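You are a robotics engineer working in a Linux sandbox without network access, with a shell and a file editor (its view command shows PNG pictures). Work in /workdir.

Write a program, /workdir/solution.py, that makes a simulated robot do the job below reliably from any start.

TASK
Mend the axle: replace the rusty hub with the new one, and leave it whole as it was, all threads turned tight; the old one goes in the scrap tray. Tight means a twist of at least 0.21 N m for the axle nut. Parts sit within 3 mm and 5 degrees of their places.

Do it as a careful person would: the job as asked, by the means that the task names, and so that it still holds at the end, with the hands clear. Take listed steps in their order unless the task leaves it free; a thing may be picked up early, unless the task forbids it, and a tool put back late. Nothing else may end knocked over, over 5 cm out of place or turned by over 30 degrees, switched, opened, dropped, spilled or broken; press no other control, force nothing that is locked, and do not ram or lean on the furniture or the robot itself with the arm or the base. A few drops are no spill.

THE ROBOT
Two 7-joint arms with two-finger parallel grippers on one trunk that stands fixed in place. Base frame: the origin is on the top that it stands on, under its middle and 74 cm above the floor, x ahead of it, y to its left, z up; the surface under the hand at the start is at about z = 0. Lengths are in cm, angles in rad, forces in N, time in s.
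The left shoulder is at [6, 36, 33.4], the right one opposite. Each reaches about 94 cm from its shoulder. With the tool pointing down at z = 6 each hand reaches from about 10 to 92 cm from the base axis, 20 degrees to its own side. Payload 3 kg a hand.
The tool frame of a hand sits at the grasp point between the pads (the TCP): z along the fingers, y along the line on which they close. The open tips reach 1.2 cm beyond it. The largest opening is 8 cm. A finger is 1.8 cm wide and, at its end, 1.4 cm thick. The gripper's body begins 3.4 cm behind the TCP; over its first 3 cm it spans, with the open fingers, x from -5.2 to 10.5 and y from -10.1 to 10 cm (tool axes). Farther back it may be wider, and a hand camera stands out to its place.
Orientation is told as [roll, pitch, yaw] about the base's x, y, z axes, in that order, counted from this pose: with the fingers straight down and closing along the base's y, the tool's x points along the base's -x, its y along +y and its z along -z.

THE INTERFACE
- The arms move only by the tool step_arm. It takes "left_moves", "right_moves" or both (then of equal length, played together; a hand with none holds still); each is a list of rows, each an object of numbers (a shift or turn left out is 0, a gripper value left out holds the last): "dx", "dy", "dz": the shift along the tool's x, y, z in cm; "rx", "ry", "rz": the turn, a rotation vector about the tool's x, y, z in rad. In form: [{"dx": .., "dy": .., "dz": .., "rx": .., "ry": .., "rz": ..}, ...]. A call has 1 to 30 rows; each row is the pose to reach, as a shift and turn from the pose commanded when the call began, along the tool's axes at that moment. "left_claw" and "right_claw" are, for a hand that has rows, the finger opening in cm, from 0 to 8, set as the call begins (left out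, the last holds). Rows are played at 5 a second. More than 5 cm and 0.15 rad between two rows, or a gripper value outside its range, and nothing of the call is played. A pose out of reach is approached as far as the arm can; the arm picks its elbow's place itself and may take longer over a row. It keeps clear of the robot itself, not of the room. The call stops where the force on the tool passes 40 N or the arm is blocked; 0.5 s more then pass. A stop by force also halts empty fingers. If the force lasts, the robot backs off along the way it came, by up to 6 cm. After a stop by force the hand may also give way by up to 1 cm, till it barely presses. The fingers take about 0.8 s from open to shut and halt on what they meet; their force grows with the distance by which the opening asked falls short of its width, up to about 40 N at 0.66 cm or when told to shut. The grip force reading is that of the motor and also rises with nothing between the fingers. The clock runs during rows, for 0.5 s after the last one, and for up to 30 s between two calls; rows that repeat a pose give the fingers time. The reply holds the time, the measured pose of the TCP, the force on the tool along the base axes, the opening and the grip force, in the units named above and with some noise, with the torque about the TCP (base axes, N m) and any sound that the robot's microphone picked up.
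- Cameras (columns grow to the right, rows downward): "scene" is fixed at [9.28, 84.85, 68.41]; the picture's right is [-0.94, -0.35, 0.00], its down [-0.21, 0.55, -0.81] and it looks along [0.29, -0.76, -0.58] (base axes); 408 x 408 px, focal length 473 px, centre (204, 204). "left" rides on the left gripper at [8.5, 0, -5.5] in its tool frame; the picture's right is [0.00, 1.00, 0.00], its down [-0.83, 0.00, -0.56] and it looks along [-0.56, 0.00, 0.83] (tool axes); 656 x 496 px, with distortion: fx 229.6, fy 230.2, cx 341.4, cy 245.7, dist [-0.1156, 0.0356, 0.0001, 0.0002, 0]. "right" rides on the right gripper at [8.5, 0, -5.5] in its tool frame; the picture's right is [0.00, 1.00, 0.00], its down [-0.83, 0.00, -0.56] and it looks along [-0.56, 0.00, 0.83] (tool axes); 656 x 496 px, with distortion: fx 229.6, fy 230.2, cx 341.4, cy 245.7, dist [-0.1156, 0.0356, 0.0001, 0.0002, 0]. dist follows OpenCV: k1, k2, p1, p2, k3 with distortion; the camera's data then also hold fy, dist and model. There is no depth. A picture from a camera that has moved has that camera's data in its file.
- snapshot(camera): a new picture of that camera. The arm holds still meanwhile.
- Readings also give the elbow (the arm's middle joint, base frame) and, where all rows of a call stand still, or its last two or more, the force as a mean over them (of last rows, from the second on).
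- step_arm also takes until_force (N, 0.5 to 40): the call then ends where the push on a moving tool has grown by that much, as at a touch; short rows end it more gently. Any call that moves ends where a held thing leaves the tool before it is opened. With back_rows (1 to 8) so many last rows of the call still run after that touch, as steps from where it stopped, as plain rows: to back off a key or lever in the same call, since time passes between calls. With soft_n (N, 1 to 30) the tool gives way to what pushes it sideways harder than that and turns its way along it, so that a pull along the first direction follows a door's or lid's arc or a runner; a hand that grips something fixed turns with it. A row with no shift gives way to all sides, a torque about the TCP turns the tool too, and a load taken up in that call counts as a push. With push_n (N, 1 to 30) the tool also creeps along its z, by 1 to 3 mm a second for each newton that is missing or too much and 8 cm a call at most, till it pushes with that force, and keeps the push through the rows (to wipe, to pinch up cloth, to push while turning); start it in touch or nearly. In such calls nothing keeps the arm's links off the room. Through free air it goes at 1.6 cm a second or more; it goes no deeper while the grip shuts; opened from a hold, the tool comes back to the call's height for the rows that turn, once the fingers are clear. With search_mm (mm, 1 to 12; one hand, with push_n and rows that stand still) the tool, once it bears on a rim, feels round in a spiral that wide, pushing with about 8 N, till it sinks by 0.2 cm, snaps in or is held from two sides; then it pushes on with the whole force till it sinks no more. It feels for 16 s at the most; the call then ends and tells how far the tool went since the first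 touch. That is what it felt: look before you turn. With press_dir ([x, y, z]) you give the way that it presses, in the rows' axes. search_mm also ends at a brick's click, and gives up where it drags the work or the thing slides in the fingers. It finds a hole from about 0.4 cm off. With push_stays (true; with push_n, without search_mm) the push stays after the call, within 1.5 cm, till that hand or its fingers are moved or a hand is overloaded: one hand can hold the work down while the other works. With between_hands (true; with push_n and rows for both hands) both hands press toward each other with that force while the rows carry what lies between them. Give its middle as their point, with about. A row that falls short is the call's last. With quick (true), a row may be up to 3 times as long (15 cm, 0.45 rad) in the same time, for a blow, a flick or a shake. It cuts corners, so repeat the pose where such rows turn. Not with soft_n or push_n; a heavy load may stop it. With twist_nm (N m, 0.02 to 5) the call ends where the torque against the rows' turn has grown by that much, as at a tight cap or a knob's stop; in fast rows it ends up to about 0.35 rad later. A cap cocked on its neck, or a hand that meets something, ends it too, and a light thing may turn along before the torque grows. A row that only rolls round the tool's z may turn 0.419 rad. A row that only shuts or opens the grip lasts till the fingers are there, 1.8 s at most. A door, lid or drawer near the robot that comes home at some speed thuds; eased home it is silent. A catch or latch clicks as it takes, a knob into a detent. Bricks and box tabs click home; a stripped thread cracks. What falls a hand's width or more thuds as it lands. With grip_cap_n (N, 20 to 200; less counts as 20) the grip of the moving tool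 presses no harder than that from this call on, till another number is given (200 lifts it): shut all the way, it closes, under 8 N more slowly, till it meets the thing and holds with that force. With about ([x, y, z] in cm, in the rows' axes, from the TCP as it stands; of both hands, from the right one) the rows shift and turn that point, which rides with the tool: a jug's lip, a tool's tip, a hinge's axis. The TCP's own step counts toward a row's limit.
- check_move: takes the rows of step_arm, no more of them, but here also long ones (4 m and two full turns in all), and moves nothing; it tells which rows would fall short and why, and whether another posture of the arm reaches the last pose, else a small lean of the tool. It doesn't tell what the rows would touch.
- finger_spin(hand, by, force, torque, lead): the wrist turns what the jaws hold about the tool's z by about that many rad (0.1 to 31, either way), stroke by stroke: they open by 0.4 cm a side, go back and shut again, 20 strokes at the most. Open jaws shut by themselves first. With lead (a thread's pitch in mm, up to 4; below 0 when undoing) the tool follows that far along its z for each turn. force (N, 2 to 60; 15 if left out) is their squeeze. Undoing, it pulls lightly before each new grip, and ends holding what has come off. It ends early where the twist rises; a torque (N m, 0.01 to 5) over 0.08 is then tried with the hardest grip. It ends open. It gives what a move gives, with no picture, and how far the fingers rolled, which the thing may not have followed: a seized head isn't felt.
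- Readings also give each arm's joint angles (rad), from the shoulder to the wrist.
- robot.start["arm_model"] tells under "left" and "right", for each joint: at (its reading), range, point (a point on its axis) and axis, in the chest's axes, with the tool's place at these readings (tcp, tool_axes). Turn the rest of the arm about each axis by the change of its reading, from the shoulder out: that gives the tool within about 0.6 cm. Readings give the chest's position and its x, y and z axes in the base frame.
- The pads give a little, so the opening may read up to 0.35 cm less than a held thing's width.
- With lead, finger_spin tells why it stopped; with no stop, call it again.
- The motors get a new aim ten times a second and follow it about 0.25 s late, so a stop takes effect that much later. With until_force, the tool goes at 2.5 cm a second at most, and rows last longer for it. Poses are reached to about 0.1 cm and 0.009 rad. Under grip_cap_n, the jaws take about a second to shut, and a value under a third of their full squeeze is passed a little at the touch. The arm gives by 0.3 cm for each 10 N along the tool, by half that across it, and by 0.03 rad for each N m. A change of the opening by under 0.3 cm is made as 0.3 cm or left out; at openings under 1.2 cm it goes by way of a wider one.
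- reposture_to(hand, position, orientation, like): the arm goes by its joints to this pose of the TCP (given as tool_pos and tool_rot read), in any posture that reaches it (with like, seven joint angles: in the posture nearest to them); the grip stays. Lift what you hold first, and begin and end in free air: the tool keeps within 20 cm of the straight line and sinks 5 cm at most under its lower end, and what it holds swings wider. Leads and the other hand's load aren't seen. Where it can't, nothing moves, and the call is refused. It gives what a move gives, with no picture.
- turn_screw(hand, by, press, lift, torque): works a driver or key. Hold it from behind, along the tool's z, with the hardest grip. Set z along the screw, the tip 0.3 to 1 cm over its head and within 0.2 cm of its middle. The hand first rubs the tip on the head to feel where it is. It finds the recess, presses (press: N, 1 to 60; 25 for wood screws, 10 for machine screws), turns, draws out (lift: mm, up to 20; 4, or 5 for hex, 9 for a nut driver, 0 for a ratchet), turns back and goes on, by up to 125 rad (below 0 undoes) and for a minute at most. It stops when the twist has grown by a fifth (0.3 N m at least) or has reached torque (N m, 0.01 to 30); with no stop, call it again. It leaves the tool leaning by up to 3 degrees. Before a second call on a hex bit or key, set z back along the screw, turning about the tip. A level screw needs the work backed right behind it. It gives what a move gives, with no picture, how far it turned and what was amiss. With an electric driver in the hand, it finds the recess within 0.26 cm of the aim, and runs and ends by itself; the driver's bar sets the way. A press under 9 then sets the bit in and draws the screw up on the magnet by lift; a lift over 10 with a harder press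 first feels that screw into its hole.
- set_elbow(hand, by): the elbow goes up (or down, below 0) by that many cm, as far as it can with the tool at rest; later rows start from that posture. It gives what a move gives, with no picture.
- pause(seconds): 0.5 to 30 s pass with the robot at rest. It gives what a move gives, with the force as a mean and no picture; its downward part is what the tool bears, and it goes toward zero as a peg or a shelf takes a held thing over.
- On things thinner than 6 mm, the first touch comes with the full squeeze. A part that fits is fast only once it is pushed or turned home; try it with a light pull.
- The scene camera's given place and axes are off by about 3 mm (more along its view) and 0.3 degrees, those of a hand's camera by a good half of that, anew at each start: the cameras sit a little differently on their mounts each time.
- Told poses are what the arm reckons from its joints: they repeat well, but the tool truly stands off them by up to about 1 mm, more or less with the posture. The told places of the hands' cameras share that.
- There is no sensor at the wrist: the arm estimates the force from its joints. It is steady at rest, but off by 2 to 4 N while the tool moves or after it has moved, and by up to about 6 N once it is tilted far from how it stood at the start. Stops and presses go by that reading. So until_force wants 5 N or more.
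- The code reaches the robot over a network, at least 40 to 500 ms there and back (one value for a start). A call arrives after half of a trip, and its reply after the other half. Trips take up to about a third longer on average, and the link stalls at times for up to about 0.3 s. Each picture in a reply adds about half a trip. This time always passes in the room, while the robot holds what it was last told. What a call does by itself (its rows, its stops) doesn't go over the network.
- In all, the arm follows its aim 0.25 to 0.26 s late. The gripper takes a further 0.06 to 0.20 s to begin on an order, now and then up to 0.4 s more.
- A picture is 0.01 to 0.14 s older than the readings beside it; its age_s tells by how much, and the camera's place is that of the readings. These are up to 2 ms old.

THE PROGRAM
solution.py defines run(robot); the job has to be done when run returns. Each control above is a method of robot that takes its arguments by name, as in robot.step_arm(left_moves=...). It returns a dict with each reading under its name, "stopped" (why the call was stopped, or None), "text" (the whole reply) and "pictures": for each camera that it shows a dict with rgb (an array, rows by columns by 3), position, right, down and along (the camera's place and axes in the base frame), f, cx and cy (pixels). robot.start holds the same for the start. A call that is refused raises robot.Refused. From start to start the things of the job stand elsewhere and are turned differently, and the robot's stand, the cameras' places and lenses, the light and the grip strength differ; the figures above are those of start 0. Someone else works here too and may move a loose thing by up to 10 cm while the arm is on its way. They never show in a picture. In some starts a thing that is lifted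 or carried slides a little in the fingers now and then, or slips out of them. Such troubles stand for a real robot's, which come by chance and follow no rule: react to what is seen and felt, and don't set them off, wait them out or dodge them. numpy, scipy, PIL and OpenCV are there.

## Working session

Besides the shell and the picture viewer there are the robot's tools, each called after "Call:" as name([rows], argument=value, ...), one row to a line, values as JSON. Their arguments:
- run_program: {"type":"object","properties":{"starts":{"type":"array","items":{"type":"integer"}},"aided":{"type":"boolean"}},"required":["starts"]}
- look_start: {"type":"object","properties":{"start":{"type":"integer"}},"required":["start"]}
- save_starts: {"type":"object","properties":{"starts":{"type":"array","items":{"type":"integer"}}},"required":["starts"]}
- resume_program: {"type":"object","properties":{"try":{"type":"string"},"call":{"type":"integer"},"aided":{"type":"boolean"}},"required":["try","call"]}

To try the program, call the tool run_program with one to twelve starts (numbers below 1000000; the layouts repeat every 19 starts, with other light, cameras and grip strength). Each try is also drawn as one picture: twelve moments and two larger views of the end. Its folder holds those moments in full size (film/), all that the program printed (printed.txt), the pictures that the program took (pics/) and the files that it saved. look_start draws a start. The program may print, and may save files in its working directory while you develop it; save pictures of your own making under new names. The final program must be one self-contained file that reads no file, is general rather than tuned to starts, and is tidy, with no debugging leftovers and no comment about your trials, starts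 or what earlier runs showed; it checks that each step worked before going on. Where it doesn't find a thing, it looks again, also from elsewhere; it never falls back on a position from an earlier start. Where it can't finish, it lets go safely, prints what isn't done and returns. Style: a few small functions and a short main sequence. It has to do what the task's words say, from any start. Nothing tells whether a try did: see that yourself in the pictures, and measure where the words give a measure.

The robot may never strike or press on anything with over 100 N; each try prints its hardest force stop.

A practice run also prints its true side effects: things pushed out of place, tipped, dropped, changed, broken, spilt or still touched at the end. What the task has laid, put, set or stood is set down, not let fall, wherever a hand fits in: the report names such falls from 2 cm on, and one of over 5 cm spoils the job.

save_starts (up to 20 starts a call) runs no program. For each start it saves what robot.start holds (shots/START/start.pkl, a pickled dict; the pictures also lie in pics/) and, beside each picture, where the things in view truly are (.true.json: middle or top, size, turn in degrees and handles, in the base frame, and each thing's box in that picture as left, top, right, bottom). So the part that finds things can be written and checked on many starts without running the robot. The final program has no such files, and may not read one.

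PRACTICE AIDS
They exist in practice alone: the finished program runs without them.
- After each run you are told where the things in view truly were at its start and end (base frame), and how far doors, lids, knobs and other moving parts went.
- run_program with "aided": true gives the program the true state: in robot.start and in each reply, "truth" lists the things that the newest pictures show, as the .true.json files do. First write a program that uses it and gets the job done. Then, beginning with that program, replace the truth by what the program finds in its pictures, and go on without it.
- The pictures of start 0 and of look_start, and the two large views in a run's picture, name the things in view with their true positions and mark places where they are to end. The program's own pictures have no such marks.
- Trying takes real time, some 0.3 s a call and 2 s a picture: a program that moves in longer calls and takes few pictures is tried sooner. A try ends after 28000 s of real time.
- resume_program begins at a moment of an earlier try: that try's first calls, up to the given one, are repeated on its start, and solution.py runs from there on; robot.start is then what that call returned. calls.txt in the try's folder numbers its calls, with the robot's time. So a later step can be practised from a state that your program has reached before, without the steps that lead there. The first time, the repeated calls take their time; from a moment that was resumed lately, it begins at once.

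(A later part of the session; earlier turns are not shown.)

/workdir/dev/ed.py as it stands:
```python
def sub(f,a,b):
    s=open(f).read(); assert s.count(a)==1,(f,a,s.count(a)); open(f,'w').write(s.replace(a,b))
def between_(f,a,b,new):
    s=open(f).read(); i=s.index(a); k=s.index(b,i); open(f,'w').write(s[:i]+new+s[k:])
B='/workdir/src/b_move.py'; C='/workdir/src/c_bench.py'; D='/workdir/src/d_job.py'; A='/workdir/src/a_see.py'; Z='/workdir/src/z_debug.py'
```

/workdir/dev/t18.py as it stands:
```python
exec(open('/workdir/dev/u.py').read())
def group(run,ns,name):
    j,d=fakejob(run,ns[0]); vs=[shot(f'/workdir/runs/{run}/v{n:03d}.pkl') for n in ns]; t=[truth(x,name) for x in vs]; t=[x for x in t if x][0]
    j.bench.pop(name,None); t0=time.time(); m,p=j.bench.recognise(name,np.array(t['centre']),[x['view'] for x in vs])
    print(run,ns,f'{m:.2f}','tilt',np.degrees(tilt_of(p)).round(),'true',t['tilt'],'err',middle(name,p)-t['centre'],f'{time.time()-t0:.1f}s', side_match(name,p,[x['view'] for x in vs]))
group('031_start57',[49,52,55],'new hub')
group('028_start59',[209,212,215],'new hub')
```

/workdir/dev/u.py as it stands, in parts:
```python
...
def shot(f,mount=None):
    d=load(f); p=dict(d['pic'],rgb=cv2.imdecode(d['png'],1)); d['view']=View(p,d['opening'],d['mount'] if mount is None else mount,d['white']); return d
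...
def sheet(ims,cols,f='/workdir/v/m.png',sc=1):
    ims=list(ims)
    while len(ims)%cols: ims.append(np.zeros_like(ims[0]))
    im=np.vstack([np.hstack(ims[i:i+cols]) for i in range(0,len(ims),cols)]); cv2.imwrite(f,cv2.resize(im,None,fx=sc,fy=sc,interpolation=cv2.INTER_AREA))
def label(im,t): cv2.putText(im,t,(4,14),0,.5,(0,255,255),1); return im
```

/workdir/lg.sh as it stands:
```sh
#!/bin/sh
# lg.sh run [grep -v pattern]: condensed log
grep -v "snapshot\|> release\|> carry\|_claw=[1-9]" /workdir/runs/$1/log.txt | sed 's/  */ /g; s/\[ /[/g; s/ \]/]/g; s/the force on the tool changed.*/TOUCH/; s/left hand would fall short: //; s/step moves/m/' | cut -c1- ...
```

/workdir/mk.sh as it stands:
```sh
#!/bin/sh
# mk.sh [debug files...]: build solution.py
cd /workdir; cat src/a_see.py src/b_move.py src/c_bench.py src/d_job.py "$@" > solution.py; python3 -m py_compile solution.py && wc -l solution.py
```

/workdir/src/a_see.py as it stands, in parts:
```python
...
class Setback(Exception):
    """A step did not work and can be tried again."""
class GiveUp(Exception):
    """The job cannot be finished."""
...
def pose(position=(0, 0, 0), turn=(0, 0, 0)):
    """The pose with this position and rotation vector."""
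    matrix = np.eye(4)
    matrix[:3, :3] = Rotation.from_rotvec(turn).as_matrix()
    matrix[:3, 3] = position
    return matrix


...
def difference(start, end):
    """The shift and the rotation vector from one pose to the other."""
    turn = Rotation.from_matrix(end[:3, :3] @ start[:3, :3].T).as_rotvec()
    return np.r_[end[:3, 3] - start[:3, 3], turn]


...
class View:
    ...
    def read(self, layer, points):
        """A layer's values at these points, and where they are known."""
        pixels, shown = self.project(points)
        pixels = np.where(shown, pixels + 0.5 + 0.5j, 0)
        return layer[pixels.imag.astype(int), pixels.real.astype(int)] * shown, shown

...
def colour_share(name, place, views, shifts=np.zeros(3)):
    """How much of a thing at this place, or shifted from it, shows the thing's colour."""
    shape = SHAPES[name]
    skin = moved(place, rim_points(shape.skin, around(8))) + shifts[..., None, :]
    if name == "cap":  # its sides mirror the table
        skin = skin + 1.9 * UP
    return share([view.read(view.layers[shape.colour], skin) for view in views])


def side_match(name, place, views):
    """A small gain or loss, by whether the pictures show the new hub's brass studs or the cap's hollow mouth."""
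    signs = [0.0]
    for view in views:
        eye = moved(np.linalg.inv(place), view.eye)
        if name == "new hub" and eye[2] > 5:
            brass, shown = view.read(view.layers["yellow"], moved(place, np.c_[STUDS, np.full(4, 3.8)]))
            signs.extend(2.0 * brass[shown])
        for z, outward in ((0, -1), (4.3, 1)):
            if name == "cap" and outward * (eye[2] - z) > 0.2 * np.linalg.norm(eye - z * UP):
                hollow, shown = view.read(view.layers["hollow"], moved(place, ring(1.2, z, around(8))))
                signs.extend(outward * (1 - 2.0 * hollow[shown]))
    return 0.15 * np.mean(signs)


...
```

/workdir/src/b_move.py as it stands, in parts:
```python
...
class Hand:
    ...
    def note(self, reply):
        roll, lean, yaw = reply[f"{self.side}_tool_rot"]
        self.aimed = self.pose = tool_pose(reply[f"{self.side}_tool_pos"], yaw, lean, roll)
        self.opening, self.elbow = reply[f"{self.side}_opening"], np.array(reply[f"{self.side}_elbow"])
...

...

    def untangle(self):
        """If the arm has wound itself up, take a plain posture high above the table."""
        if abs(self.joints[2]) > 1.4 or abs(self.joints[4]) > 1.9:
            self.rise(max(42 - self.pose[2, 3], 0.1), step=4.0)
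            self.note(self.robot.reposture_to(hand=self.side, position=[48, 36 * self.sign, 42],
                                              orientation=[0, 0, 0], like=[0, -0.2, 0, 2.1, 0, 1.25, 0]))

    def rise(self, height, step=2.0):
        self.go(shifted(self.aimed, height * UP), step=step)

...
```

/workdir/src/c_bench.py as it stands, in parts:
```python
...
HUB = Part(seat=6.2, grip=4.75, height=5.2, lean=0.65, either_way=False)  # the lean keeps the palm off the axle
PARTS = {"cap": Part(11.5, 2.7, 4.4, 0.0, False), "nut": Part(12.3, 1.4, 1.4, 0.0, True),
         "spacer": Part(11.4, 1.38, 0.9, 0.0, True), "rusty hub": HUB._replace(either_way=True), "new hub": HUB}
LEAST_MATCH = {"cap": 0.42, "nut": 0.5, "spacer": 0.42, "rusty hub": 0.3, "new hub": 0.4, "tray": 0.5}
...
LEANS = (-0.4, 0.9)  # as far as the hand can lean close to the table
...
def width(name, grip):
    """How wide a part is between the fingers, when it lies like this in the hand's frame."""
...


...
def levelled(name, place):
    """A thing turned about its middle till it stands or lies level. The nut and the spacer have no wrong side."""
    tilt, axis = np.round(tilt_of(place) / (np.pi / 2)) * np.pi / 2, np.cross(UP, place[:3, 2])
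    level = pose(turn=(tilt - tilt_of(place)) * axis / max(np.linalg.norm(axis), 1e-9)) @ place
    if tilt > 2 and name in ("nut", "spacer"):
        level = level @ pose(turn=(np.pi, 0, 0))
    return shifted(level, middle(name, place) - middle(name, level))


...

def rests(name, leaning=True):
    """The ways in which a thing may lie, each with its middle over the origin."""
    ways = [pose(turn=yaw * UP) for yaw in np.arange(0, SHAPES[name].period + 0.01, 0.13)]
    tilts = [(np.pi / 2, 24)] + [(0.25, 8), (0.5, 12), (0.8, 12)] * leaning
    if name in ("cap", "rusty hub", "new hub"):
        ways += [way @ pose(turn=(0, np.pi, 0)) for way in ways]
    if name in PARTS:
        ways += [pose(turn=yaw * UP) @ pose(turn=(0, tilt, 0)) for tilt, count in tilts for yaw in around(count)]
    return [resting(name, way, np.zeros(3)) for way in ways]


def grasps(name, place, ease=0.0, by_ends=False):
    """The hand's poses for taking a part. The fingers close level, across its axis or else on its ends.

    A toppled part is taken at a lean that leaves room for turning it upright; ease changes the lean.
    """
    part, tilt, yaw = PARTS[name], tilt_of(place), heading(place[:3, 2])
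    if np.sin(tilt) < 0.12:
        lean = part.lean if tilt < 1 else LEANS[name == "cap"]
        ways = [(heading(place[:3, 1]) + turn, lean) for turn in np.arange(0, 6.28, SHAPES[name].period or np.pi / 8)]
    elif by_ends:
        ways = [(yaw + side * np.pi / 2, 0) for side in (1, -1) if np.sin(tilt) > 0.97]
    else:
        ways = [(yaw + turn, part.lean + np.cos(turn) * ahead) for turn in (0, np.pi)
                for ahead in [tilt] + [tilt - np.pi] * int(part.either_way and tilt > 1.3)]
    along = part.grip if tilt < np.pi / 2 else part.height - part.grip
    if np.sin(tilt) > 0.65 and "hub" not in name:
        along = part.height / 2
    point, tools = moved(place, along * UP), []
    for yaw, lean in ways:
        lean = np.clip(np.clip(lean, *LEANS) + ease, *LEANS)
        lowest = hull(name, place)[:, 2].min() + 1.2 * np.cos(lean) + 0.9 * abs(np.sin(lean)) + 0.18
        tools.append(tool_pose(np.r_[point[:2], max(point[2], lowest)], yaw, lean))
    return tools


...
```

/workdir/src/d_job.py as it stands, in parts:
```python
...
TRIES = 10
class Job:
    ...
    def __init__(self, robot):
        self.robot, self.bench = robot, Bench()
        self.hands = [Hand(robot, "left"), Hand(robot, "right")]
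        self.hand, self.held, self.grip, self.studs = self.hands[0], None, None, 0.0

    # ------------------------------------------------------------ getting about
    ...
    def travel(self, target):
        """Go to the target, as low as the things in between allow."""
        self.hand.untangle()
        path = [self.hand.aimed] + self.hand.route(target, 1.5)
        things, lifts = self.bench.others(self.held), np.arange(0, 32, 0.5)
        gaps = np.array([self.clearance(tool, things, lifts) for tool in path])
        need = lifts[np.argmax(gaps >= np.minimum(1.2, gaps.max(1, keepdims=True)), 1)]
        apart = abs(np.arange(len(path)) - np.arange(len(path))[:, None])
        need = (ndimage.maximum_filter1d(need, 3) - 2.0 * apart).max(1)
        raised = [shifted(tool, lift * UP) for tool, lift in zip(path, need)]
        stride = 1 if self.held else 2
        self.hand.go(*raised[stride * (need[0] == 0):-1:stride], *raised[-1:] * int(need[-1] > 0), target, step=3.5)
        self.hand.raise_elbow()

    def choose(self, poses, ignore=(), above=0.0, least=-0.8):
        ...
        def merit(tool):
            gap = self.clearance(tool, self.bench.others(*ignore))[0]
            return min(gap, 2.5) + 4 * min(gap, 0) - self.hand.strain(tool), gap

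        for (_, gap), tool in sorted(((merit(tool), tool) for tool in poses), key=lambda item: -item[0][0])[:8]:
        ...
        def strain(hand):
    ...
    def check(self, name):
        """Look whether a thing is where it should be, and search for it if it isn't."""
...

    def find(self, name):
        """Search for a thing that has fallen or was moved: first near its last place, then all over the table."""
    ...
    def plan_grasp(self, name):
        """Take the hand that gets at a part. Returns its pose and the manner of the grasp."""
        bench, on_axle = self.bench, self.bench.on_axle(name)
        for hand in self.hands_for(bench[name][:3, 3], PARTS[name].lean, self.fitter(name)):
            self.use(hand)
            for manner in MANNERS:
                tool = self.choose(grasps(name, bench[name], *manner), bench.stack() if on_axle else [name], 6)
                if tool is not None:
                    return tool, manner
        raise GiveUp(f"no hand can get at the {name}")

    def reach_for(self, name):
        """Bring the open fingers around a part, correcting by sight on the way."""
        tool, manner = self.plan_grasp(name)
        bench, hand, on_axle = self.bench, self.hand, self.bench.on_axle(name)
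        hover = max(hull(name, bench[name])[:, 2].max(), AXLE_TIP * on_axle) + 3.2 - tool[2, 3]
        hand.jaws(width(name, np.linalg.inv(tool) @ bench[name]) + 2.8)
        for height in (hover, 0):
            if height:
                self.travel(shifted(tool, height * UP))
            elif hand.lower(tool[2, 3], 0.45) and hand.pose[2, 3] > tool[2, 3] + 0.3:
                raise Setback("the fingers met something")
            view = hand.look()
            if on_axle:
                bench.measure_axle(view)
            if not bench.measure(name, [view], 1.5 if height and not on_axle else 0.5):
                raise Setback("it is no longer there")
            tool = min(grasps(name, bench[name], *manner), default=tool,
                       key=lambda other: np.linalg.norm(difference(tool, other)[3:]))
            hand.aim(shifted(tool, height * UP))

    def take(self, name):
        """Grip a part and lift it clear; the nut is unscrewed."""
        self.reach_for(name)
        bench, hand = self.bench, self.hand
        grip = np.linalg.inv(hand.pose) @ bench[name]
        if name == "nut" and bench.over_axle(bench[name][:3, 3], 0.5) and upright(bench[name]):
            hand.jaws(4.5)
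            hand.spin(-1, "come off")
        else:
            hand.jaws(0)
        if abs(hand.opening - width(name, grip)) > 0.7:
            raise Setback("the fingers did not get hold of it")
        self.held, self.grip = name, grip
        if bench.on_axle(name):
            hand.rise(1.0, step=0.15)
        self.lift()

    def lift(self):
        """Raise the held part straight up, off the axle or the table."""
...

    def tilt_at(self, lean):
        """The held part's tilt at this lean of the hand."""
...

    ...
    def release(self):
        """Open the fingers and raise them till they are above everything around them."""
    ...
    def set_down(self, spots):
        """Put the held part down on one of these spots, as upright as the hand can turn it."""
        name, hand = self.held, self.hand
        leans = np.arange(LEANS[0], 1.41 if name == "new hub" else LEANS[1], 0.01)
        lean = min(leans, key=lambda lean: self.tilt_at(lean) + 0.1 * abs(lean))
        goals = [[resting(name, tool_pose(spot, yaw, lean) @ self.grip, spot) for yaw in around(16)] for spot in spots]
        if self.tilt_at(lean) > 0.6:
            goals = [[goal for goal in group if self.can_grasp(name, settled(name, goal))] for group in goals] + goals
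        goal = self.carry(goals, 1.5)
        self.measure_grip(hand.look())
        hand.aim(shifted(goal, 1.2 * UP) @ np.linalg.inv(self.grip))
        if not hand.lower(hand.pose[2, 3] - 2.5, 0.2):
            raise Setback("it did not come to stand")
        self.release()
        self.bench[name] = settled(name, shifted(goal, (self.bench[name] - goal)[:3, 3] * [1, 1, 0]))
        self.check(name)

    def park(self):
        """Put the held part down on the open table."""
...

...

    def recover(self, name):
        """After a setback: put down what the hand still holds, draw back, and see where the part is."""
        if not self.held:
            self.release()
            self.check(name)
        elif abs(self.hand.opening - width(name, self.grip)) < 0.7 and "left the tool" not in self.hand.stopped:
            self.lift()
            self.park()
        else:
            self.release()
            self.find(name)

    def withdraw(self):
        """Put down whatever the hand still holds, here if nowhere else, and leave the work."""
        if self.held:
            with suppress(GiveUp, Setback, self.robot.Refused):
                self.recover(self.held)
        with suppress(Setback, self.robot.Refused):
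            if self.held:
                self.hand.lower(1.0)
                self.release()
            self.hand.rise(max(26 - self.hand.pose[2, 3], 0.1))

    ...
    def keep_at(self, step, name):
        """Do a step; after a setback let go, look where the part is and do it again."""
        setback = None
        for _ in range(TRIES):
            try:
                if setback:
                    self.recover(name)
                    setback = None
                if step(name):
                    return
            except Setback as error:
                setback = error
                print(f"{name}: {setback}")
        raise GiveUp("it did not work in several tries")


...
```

```bash
cd /workdir && ./lg.sh 032_start57 200 | sed -n '18,75p'; echo; ./lg.sh 032_start59 200 | sed -n '18,70p'
```

```text
 30 58.4 m=22 [38.02 37.7 8.41] [0. -0.4 1.76] F [-1. -1. 0.] op 7.99 q [-1.4 -0.5 1.8 2.9 0.5 0.4 1.7] 
 31 60.0 set_ by=20 [38.01 37.71 8.43] [0. -0.4 1.76] F [-0. -0. -1.] op 7.99 q [-1.4 -0.4 1.7 2.9 0.1 0.4 1.9] 
 32 60.0 measure new hub True m=0.75 at [38.17 37.49 2.47] yaw 17 tilt 180 ERR [-0.13 -0.01 -0.13] true tilt 0 yaw 101.0
 33 62.1 m=2 [38.17 37.49 8.25] [-0. -0.39 1.87] F [-1. 1. -1.] op 7.99 
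 34 65.0 m=10 force=8 [38.19 37.5 4.61] [-0. -0.39 1.87] F [0. -0. 1.] op 7.99 
 35 65.0 measure new hub True m=0.69 at [38.18 37.47 2.57] yaw 33 tilt 180 ERR [-0.12 -0.03 -0.03] true tilt 0 yaw 101.0
 36 67.5 m=4 [38.19 37.47 4.78] [-0. -0.4 2.14] F [1. 0. -1.] op 7.99 
 37 69.5 m=1 _claw=0 [38.2 37.46 4.77] [0. -0.4 2.14] F [0. -1. -1.] op 5.14 
 38 70.8 m=2 [38.15 37.41 6.21] [0. -0.4 2.14] F [0. 0. -14.] op 5.14 
 38 70.8 > set_down new hub 
 39 70.8 check: NO row 5, 6, 7 (row 5: the arm would meet the robot's body; short by 4.2 cm and 3.107 rad; no clear postu
 40 70.8 check: NO row 5, 6, 7 (row 5: the arm would meet the robot's body; short by 3.8 cm and 2.81 rad; another posture
 41 70.8 check: NO row 5, 6 (row 5: the arm would meet the robot's body; short by 4.9 cm and 2.967 rad; no clear posture 
 42 70.8 check: NO row 5, 6, 7, 8 (row 5: the arm would meet the robot's body; short by 3.0 cm and 2.705 rad; another pos
 43 70.8 check: NO row 5, 6, 7, 8 (row 5: the arm would meet the robot's body; short by 4.1 cm and 3.072 rad; another pos
 44 70.8 check: NO row 5, 6, 7 (row 5: the arm would meet the robot's body; short by 4.7 cm and 2.932 rad; another postur
 45 70.8 check: NO row 5, 6, 7 (row 5: the arm would meet the robot's body; short by 5.1 cm and 3.211 rad; no clear postu
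 46 70.8 check: NO row 5, 6 (row 5: the arm would meet the robot's body; short by 5.9 cm and 3.072 rad; no clear posture 
 47 70.8 check: NO row 5, 6, 7, 8, 9 (row 5: the arm would meet the robot's body; short by 3.4 cm and 2.932 rad; another 
 48 70.8 check: NO row 4 (row 4: joint 1, 2 at its end (1 is at the shoulder); short by 1.3 cm and 0.017 rad; another pos
 49 70.8 check: NO row 3, 4 (row 3: joint 1, 2 at its end (1 is at the shoulder); short by 0.8 cm and 0.087 rad; another 
 50 70.8 check: NO row 3, 4 (row 3: joint 1, 2 at its end (1 is at the shoulder); short by 0.5 cm and 0.052 rad; another 
 52 78.9 m=10 [38.18 37.57 41.97] [0. -0.4 2.14] F [1. 0. -13.] op 5.09 
 53 82.2 repo [47.99 35.99 41.96] [0. -0.01 0.] F [2. 0. -11.] op 5.02 q [-0. -0.4 0. 2.3 0. 1.3 0.] 
 54 88.2 m=24 [42.71 53.08 10.99] [0.02 1.25 0.54] F [2. 2. -11.] op 5.02 q [-0.3 0.7 -0.2 1.7 0.1 1.9 -0.] 
 55 89.9 m=4 [42.1 55.2 7.11] [0.02 1.4 0.61] F [1. 1. -12.] op 5.02 
 56 89.9 grip new hub False e=0.11 change [0. 0. 0. 0. 0. 0.] at [40.31 54.01 7.62] yaw -56 tilt 77 ERR [0.21 0.11 0.62] true tilt 82 yaw -29.0
 57 91.9 m=2 [42.2 55.17 6.78] [0.02 1.4 0.61] F [1. 1. -12.] op 5.02 
 58 94.1 m=14 force=8 [42.2 55.15 6.03] [0.01 1.4 0.6] F [2. 1. -10.] op 5.02 q [-0.4 1. -0.2 1.5 0.2 2. -0.1] TOUCH
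 60 97.5 m=6 [42.17 55.2 15.59] [0.02 1.4 0.61] F [3. 2. -2.] op 6.62 
 60 97.5 > check new hub 
 61 97.5 measure new hub False m=0.00 at [40.41 53.96 6.05] yaw -56 tilt 90 ERR [8.61 5.76 3.45] true tilt 0 yaw 19.0
 61 97.5 > find new hub 
 64 102.7 m=9 [44.8 56.6 26.05] [0. 0.6 0.49] F [1. 0. -2.] op 7.99 
 67 110.3 m=15 [32.32 44.6 15.62] [-0.01 0. 1.65] F [2. 1. -0.] op 7.99 q [-1.1 -0.8 1.1 3. 1. 0.8 0.7] 
 68 111.5 set_ by=20 [32.33 44.58 15.61] [-0.01 0. 1.65] F [2. 1. -1.] op 7.99 q [-1.1 -0.8 1.1 3. 1. 0.8 0.7] 
 71 117.7 m=21 [29.05 51.23 15.69] [0. 0. -0.75] F [1. -2. -1.] op 7.99 q [-1.3 -0.8 1. 3. 1. 0.8 -2.] 
 72 118.8 set_ by=20 [29.06 51.22 15.69] [0. 0. -0.75] F [1. -1. -1.] op 7.99 q [-1.3 -0.8 1. 3. 1. 0.8 -2.] 
 75 123.4 m=13 [34.22 51.82 15.67] [0. -0.01 -2.15] F [-0. 0. -1.] op 7.99 q [-1.3 -0.5 0.9 2.9 0.7 0.6 -3.1] 
 76 125.0 set_ by=20 [34.19 51.83 15.66] [0. -0.01 -2.15] F [2. 0. -1.] op 7.99 q [-1. -0.4 0.6 2.9 0.4 0.5 -2.9] 
 77 125.0 refines [32. 48.5 0.] 0.85/180 0.84/180 0.85/180 0.84/180 0.83/180 0.52/7 0.43/15 0.54/0 => 0.85 [31.7 48.19 2.51] 3
 77 125.0 < find new hub None at [31.7 48.19 2.51] yaw -177 tilt 180 ERR [-0.1 -0.01 -0.09] true tilt 0 yaw 19.0 cpu 20
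 78 125.0 TRUE {'name': 'new hub', 'centre': [31.8, 48.2, 2.6], 'size': [12.2, 12.2, 5.2], 'yaw': 19.0, 'tilt': 0, 'foot_top_z': [0.0, 5.2]}
 78 125.0 > take_off new hub 
 78 125.0 > take new hub at [31.7 48.19 2.51] yaw -177 tilt 180 ERR [-0.1 -0.01 -0.09] true tilt 0 yaw 19.0
 81 138.2 m=8 [31.73 48.19 8.29] [-0. -0.4 -1.51] F [2. 0. 0.] op 7.99 
 82 138.2 measure new hub True m=0.88 at [31.76 48.14 2.57] yaw 178 tilt 180 ERR [-0.04 -0.06 -0.03] true tilt 0 yaw 19.0
 83 140.3 m=2 [31.76 48.2 8.33] [-0. -0.4 -1.6] F [2. -0. -0.] op 7.99 
 84 143.2 m=10 force=8 [31.76 48.15 4.73] [-0. -0.4 -1.6] F [1. 0. 1.] op 7.99 
 85 143.2 measure new hub True m=0.80 at [31.77 48.13 2.58] yaw -167 tilt 180 ERR [-0.03 -0.07 -0.02] true tilt 0 yaw 19.0
 86 145.7 m=4 [31.75 48.14 4.71] [0. -0.4 -1.34] F [3. 0. -1.] op 7.99 
 87 147.7 m=1 _claw=0 [31.75 48.16 4.7] [-0. -0.4 -1.34] F [3. 1. -1.] op 5.16 
 88 149.6 m=2 [31.7 48.21 6.46] [0. -0.4 -1.34] F [1. 3. -3.] op 5.02 
 88 149.6 > set_down new hub 
 90 154.8 m=24 [38.55 25.26 14.47] [0. 0.33 -1.52] F [-1. 1. -2.] op 1.06 q [0.1 -0.2 0.3 2.8 -0.4 0.7 -0.8] the held thing left the tool; the commanded pose is now the 
 90 154.8 SETBACK it slipped out of the fingers
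 90 154.8 > recover new hub 
 92 158.0 m=4 [38.52 25.29 18.97] [0. 0.33 -1.52] F [1. 0. -3.] op 2.69 

 30 62.5 m=20 [39.43 32.89 8.47] [0. -0.4 -2.] F [-0. 0. 1.] op 7.99 q [0.8 0.1 -0.7 2.8 0.8 0.6 -2.7] 
 31 62.5 measure new hub False m=0.11 at [39.38 32.93 2.6] yaw -24 tilt 180 ERR [6.18 -3.57 0.] true tilt 0 yaw -24.0
 31 62.5 SETBACK it is no longer there
 31 62.5 > recover new hub 
 33 65.9 m=2 [39.38 32.89 8.91] [0. -0.4 -2.] F [1. -0. 0.] op 7.99 
 33 65.9 > check new hub 
 34 65.9 measure new hub False m=0.05 at [39.38 32.93 2.6] yaw -24 tilt 180 ERR [6.18 -3.57 0.] true tilt 0 yaw -24.0
 34 65.9 > find new hub 
 37 71.9 m=13 [39.09 30.45 26.05] [0. 0.6 -1.69] F [0. 0. 0.] op 7.99 q [0.4 -0.4 0. 2.7 -0.6 1.1 -0.9] 
 40 79.0 m=10 [36.84 38.64 15.63] [0. 0. -2.58] F [-1. 0. 0.] op 7.99 
 41 81.1 set_ by=20 [36.85 38.64 15.63] [0. 0. -2.58] F [1. -1. 0.] op 7.99 q [-0. -0.4 -0.1 3. -0.1 0.5 -2.6] 
 44 86.5 m=13 [32.11 40.16 15.69] [0. 0. -1.2] F [0. 0. -1.] op 7.99 q [-1.1 -1.2 1.3 3. 1.2 1.2 -2.2] 
 45 87.8 set_ by=20 [32.1 40.16 15.69] [0. 0. -1.2] F [0. 0. -1.] op 7.99 q [-1.1 -1.2 1.3 3. 1.2 1.2 -2.2] 
 47 87.8 check: NO row 1, 2, 3, 4, 5 (row 1: the arm would meet the robot's body; short by 1.8 cm and 0.611 rad; another 
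 48 87.8 check: NO row 1, 2, 3, 4 (row 1: the arm would meet the robot's body; short by 2.2 cm and 0.628 rad; another pos
 50 95.6 m=24 [33.97 32.91 15.59] [-0. -0. 1.6] F [-0. 0. 2.] op 7.99 q [-0.9 -1.1 1.3 3. 1.2 1.1 0.9] 
 51 96.9 m=2 [34.08 32.53 15.63] [-0. 0. 1.72] F [-0. 0. 1.] op 7.99 
 52 98.7 set_ by=20 [34.1 32.54 15.62] [-0. 0. 1.71] F [-0. 0. 2.] op 7.99 q [-0.6 -0.6 0.9 3. 0.8 0.7 1.3] 
 53 98.7 refines [33.5 36.5 0.] 0.80/180 0.80/180 0.80/180 0.80/180 0.80/180 0.38/14 0.50/8 0.38/17 => 0.80 [33.26 36.43 2.59] 3
 53 98.7 < find new hub None at [33.26 36.43 2.59] yaw -162 tilt 180 ERR [0.06 -0.07 -0.01] true tilt 0 yaw -24.0 cpu 20
 53 98.7 > take new hub at [33.26 36.43 2.59] yaw -162 tilt 180 ERR [0.06 -0.07 -0.01] true tilt 0 yaw -24.0
 54 98.7 check: NO row 2, 3, 4, 5, 6, 7 (row 2: the arm would meet the robot's body; short by 0.5 cm and 0.367 rad; anoth
 57 111.8 m=7 [33.23 36.45 8.39] [0. -0.4 1.88] F [-2. 1. 0.] op 7.99 
 58 113.5 set_ by=20 [33.22 36.46 8.39] [0. -0.4 1.88] F [-0. -2. 1.] op 7.99 q [-1.1 -0.4 1.5 3. 0.2 0.4 2.] 
 59 113.5 measure new hub True m=0.70 at [33.25 36.48 2.49] yaw -125 tilt 180 ERR [0.05 -0.02 -0.11] true tilt 0 yaw -24.0
 60 116.8 m=7 [33.29 36.43 8.3] [-0. -0.4 2.53] F [0. -0. 0.] op 7.99 
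 61 119.7 m=10 force=8 [33.27 36.42 4.73] [-0. -0.4 2.53] F [-0. 1. 0.] op 7.99 
 62 119.7 measure new hub True m=0.58 at [33.25 36.45 2.56] yaw -97 tilt 180 ERR [0.05 -0.05 -0.04] true tilt 0 yaw -24.0
 63 122.7 m=6 [33.25 36.41 4.76] [0. -0.4 2.97] F [1. -1. -0.] op 7.99 left hand out of reach, approached as far as the arm can: ro 
 64 124.1 m=2 [33.25 36.41 4.76] [0. -0.4 2.97] F [1. -1. -0.] op 7.99 
 65 125.5 m=2 [33.25 36.41 4.76] [0. -0.4 2.97] F [1. -1. -0.] op 7.99 
 66 127.7 m=1 _claw=0 [33.25 36.43 4.76] [0. -0.4 2.97] F [1. -1. -0.] op 5.03 
 67 129.1 m=2 [33.25 36.39 6.23] [0. -0.4 2.97] F [0. 0. -13.] op 5.03 
 67 129.1 > set_down new hub 
 68 129.1 check: NO row 1, 2, 3, 5, 6, 7 (row 1: the arm would meet the robot's body; short by 6.9 cm and 0.75 rad; no cle
 69 129.1 check: NO row 1, 2, 3, 6, 7 (row 1: the arm would meet the robot's body; short by 6.9 cm and 0.646 rad; no clear
 70 129.1 check: NO row 1, 2, 3, 4, 5, 6, 7, 8, 9, 10, 11 (row 1: the arm would meet the robot's body; short by 4.2 cm and
 71 129.1 check: NO row 1, 5 (row 1: the arm would meet the robot's body; short by 5.7 cm and 0.663 rad; another posture o
 72 129.1 check: NO row 1, 2, 3, 4, 6, 7 (row 1: the arm would meet the robot's body; short by 8.2 cm and 0.646 rad; no cl
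 73 129.1 check: NO row 1, 2, 3, 5, 6, 7 (row 1: the arm would meet the robot's body; short by 6.9 cm and 0.75 rad; no cle
 74 129.1 check: NO row 1, 2, 3, 6, 7 (row 1: the arm would meet the robot's body; short by 6.9 cm and 0.646 rad; no clear
 75 129.1 check: NO row 1, 2, 3, 4, 5, 6, 7, 8, 9, 10, 11 (row 1: the arm would meet the robot's body; short by 4.2 cm and
 76 129.1 check: NO row 1, 5 (row 1: the arm would meet the robot's body; short by 5.6 cm and 0.646 rad; another posture o
 77 129.1 check: NO row 1, 5, 6, 7, 8 (row 1: the arm would meet the robot's body; short by 5.6 cm and 0.716 rad; another 
 78 129.1 check: NO row 1, 5 (row 1: the arm would meet the robot's body; short by 5.7 cm and 0.663 rad; another posture o
 79 129.1 check: NO row 1, 2, 3, 4, 6, 7 (row 1: the arm would meet the robot's body; short by 8.2 cm and 0.646 rad; no cl
 79 129.1 SETBACK the hand cannot get to its place
 79 129.1 > recover new hub 
 80 136.9 m=2 [33.25 36.42 7.69] [0. -0.4 2.97] F [0. 1. -12.] op 5.03 
 80 136.9 > set_down new hub 
 81 136.9 check: NO row 1, 5, 6, 7 (row 1: the arm would meet the robot's body; short by 6.5 cm and 0.698 rad; no clear po
 82 136.9 check: NO row 1, 6, 7 (row 1: the arm would meet the robot's body; short by 6.4 cm and 0.593 rad; no clear postu
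 83 136.9 check: NO row 1, 5, 9, 10, 11 (row 1: the arm would meet the robot's body; short by 3.9 cm and 0.681 rad; anothe
```

```bash
cd /workdir && ./lg.sh 032_start57 200 | sed -n '76,112p'; cat > dev/t17.py <<'E'
exec(open('/workdir/dev/u.py').read())
ims=[]
for n in sys.argv[2:]:
    d=shot(f'/workdir/runs/{sys.argv[1]}/v{int(n):03d}.pkl'); ims.append(label(cv2.resize(d['view'].picture['rgb'][...,::-1],None,fx=.65,fy=.65),n))
sheet(ims,2 if len(ims)<5 else 3)
E
ls runs/032_start57/*.pkl | sed 's/.*v//; s/.pkl//' | tr '\n' ' '; python3 dev/t17.py 032_start57 56 69 73 82
```

```text
 92 158.0 > find new hub 
 95 162.6 m=7 [39.73 22.65 26.03] [0. 0.6 -1.12] F [-2. 2. -2.] op 7.99 
 98 170.8 m=19 [36.65 24.23 15.62] [-0. 0. 0.95] F [2. 0. 0.] op 7.99 q [-0.1 -0.3 0.5 2.9 0.3 0.5 1.1] 
101 177.2 m=22 [38.5 31.5 15.63] [-0. -0. -1.45] F [0. -1. -1.] op 7.99 q [0.2 -0.3 -0.1 2.9 -0.1 0.5 -1.3] 
104 180.9 m=9 [41.87 30.28 15.66] [0. 0. -2.35] F [0. 1. 0.] op 7.99 
105 180.9 refines [39. 27.5 0.] 0.88/180 0.87/180 0.87/180 0.87/180 0.87/180 0.54/10 0.38/15 0.42/13 => 0.88 [38.93 27.45 2.53] 3
105 180.9 < find new hub None at [38.93 27.45 2.53] yaw -120 tilt 180 ERR [-0.07 0.05 -0.07] true tilt 0 yaw 3.0 cpu 31
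105 180.9 > take_off new hub 
105 180.9 > take new hub at [38.93 27.45 2.53] yaw -120 tilt 180 ERR [-0.07 0.05 -0.07] true tilt 0 yaw 3.0
108 192.7 m=7 [38.93 27.43 8.37] [-0. -0.4 -2.1] F [2. 2. -2.] op 7.99 
109 192.7 measure new hub True m=0.89 at [38.94 27.39 2.59] yaw -114 tilt 180 ERR [-0.06 -0.01 -0.01] true tilt 0 yaw 3.0
110 194.8 m=2 [38.9 27.45 8.38] [-0. -0.4 -1.98] F [2. 0. -0.] op 7.99 
111 197.4 m=10 force=8 [38.96 27.42 5.42] [0. -0.4 -1.98] F [1. 1. 1.] op 7.99 the force on the tool passed its limit at 40 N (the readings
111 197.4 SETBACK the fingers met something
111 197.4 > recover new hub 
113 200.0 m=3 [38.92 27.42 8.39] [-0. -0.4 -1.99] F [2. 1. -2.] op 7.99 
113 200.0 > check new hub 
114 200.0 measure new hub True m=0.89 at [38.96 27.37 2.57] yaw -107 tilt 180 ERR [-0.04 -0.03 -0.03] true tilt 0 yaw 3.0
114 200.0 > take_off new hub 
114 200.0 > take new hub at [38.96 27.37 2.57] yaw -107 tilt 180 ERR [-0.04 -0.03 -0.03] true tilt 0 yaw 3.0
117 203.6 m=2 [38.93 27.37 8.39] [-0. -0.4 -1.87] F [2. 0. -1.] op 7.99 
118 203.6 measure new hub True m=0.90 at [38.94 27.36 2.56] yaw -112 tilt 180 ERR [-0.06 -0.04 -0.04] true tilt 0 yaw 3.0
119 205.7 m=2 [38.97 27.35 8.38] [-0. -0.4 -1.96] F [2. 0. -1.] op 7.99 
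120 208.4 m=10 force=8 [39.03 27.33 5.39] [0. -0.4 -1.96] F [2. 1. 1.] op 7.99 TOUCH
120 208.4 SETBACK the fingers met something
120 208.4 > recover new hub 
122 211.0 m=3 [38.92 27.37 8.38] [-0. -0.4 -1.96] F [2. 0. -1.] op 7.99 
122 211.0 > check new hub 
123 211.0 measure new hub True m=0.88 at [38.94 27.39 2.56] yaw -106 tilt 180 ERR [-0.06 -0.01 -0.04] true tilt 0 yaw 3.0
123 211.0 > take_off new hub 
123 211.0 > take new hub at [38.94 27.39 2.56] yaw -106 tilt 180 ERR [-0.06 -0.01 -0.04] true tilt 0 yaw 3.0
126 214.6 m=2 [38.87 27.38 8.37] [-0. -0.4 -1.84] F [3. 1. -1.] op 7.99 
127 214.6 measure new hub True m=0.83 at [38.95 27.36 2.58] yaw -111 tilt 180 ERR [-0.05 -0.04 -0.02] true tilt 0 yaw 3.0
128 216.7 m=2 [38.88 27.37 8.34] [0.01 -0.4 -1.93] F [2. 0. -1.] op 7.99 
129 219.6 m=10 force=8 [38.99 27.28 5.28] [0.01 -0.41 -1.93] F [2. 1. -0.] op 7.99 TOUCH
129 219.6 SETBACK the fingers met something
129 219.6 > recover new hub 
004 007 010 013 016 018 020 023 025 027 032 035 056 061 065 069 073 077 078 082 085 096 099 102 105 109 114 118 123 127 132 136 141 145 150 154 159 163 168 172 177 181 
```

View /workdir/v/m.png

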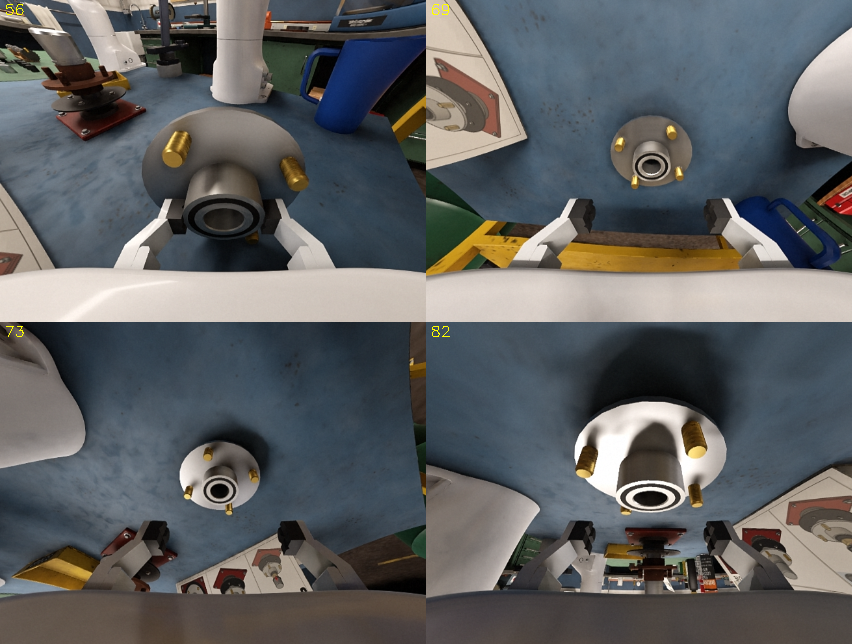

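```bash
cd /workdir && cat > /tmp/e.py <<'E'
exec(open('/workdir/dev/ed.py').read())
sub(A,'signs.extend(2.0 * brass[shown])','signs.extend(4.0 * brass[shown] - 2)')
sub(C,'''lean = part.lean if tilt < 1 else LEANS[name == "cap"]''','''lean = part.lean if tilt < 1 else LEANS[1]''')
sub(C,'''    if name in ("cap", "rusty hub", "new hub"):
        ways += [way @ pose(turn=(0, np.pi, 0)) for way in ways]
''','''    if name == "cap":
        tilts.append((np.pi, 1))
''')
sub(C,'def rests(name, leaning=True):','def rests(name):')
sub(C,'tilts = [(np.pi / 2, 24)] + [(0.25, 8), (0.5, 12), (0.8, 12)] * leaning','tilts = [(0.25, 8), (0.5, 12), (0.8, 12), (np.pi / 2, 24)]')
sub(C,'"rusty hub": HUB._replace(either_way=True)','"rusty hub": HUB')
sub(C,'if tilt > 2 and name in ("nut", "spacer"):','if tilt > 2 and PARTS[name].either_way:')
sub(C,''' The nut and the spacer have no wrong side."""''','"""')
sub(D,'''        leans = np.arange(LEANS[0], 1.41 if name == "new hub" else LEANS[1], 0.01)
        lean = min(leans, key=lambda lean: self.tilt_at(lean) + 0.1 * abs(lean))
''','''        lean = min(np.linspace(*LEANS, 131), key=lambda lean: self.tilt_at(lean) + 0.1 * abs(lean))
''')
between_(B,'    def untangle(self):','    def rise(','''    def tangled(self):
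        return abs(self.joints[2]) > 1.4 or abs(self.joints[4]) > 1.9

    def untangle(self):
        """Take a plain posture high above the table."""
        self.rise(max(42 - self.pose[2, 3], 0.1), step=4.0)
        self.note(self.robot.reposture_to(hand=self.side, position=[48, 36 * self.sign, 42],
                                          orientation=[0, 0, 0], like=[0, -0.2, 0, 2.1, 0, 1.25, 0]))

''')
sub(D,'''        self.hand.untangle()
        path''','''        if self.hand.tangled():
            self.hand.untangle()
        path''')
sub(D,'''        self.hand, self.held, self.grip, self.studs = self.hands[0], None, None, 0.0
''','''        self.hand, self.held, self.grip = self.hands[0], None, None  # grip: the held part's pose in the hand
        self.studs = 0.0  # how the old hub was turned on the axle
        self.misses = []  # poses at which the last grasps failed
''')
sub(D,'''            return min(gap, 2.5) + 4 * min(gap, 0) - self.hand.strain(tool), gap
''','''            misses = sum(np.linalg.norm(difference(tool, miss) * [1, 1, 1, 4, 4, 4]) < 2 for miss in self.misses)
            return min(gap, 2.5) + 4 * min(gap, 0) - self.hand.strain(tool) - 2 * misses, gap
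''')
sub(D,'raise GiveUp(f"no hand can get at the {name}")','raise Setback("no hand can get at it")')
sub(D,'''        tool, manner = self.plan_grasp(name)
''','''        tool, manner = self.plan_grasp(name)
        self.misses.append(tool)
''')
sub(D,'''        self.held, self.grip = name, grip
''','''        self.held, self.grip, self.misses = name, grip, []
''')
between_(D,'    def recover(','    def withdraw(','''    def recover(self, name, afresh=False):
        """After a setback: put down what the hand still holds, draw back, and see where the part is."""
        hand = self.hand
        lost = self.held and ("left the tool" in hand.stopped or abs(hand.opening - width(name, self.grip)) > 0.7)
        if self.held and not lost:
            self.lift()
        else:
            self.release()
        if afresh:
            hand.untangle()
        if self.held:
            self.park()
        if lost or afresh:
            self.find(name)
        else:
            self.check(name)

''')
between_(D,'        setback = None\n        for _','        raise GiveUp("it did not','''        setbacks, pending = [], False
        for _ in range(TRIES):
            try:
                if pending:
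                    self.recover(name, afresh=setbacks.count(setbacks[-1]) > 1)
                pending = False
                if step(name):
                    return
            except Setback as setback:
                print(f"{name}: {setback}")
                setbacks, pending = setbacks + [str(setback)], True
''')
E
python3 /tmp/e.py && ./mk.sh && python3 dev/t18.py; cat >> dev/t18.py <<'E'
group('032_start57',[69,73,77],'new hub')
group('032_start57',[99,102,105],'new hub')
group('032_start59',[42,46,53],'new hub')
E
python3 dev/t18.py | tail -3
```

```text
1180 solution.py
031_start57 [49, 52, 55] 1.02 tilt 0.0 true 0 err [-0.01  0.01 -0.04] 8.0s 0.27692307692307694
028_start59 [209, 212, 215] 0.72 tilt 19.0 true 19 err [-0.   -0.02  0.  ] 6.6s 0.27692307692307694
032_start57 [69, 73, 77] 1.05 tilt 0.0 true 0 err [-0.09  0.02 -0.04] 8.2s 0.27692307692307694
032_start57 [99, 102, 105] 1.05 tilt 0.0 true 0 err [-0.07  0.07 -0.04] 8.2s 0.27692307692307694
032_start59 [42, 46, 53] 1.02 tilt 0.0 true 0 err [ 0.06 -0.07  0.02] 8.2s 0.27692307692307694
```

```bash
cd /workdir && ./mk.sh src/z_debug.py
```

```text
1251 solution.py
```

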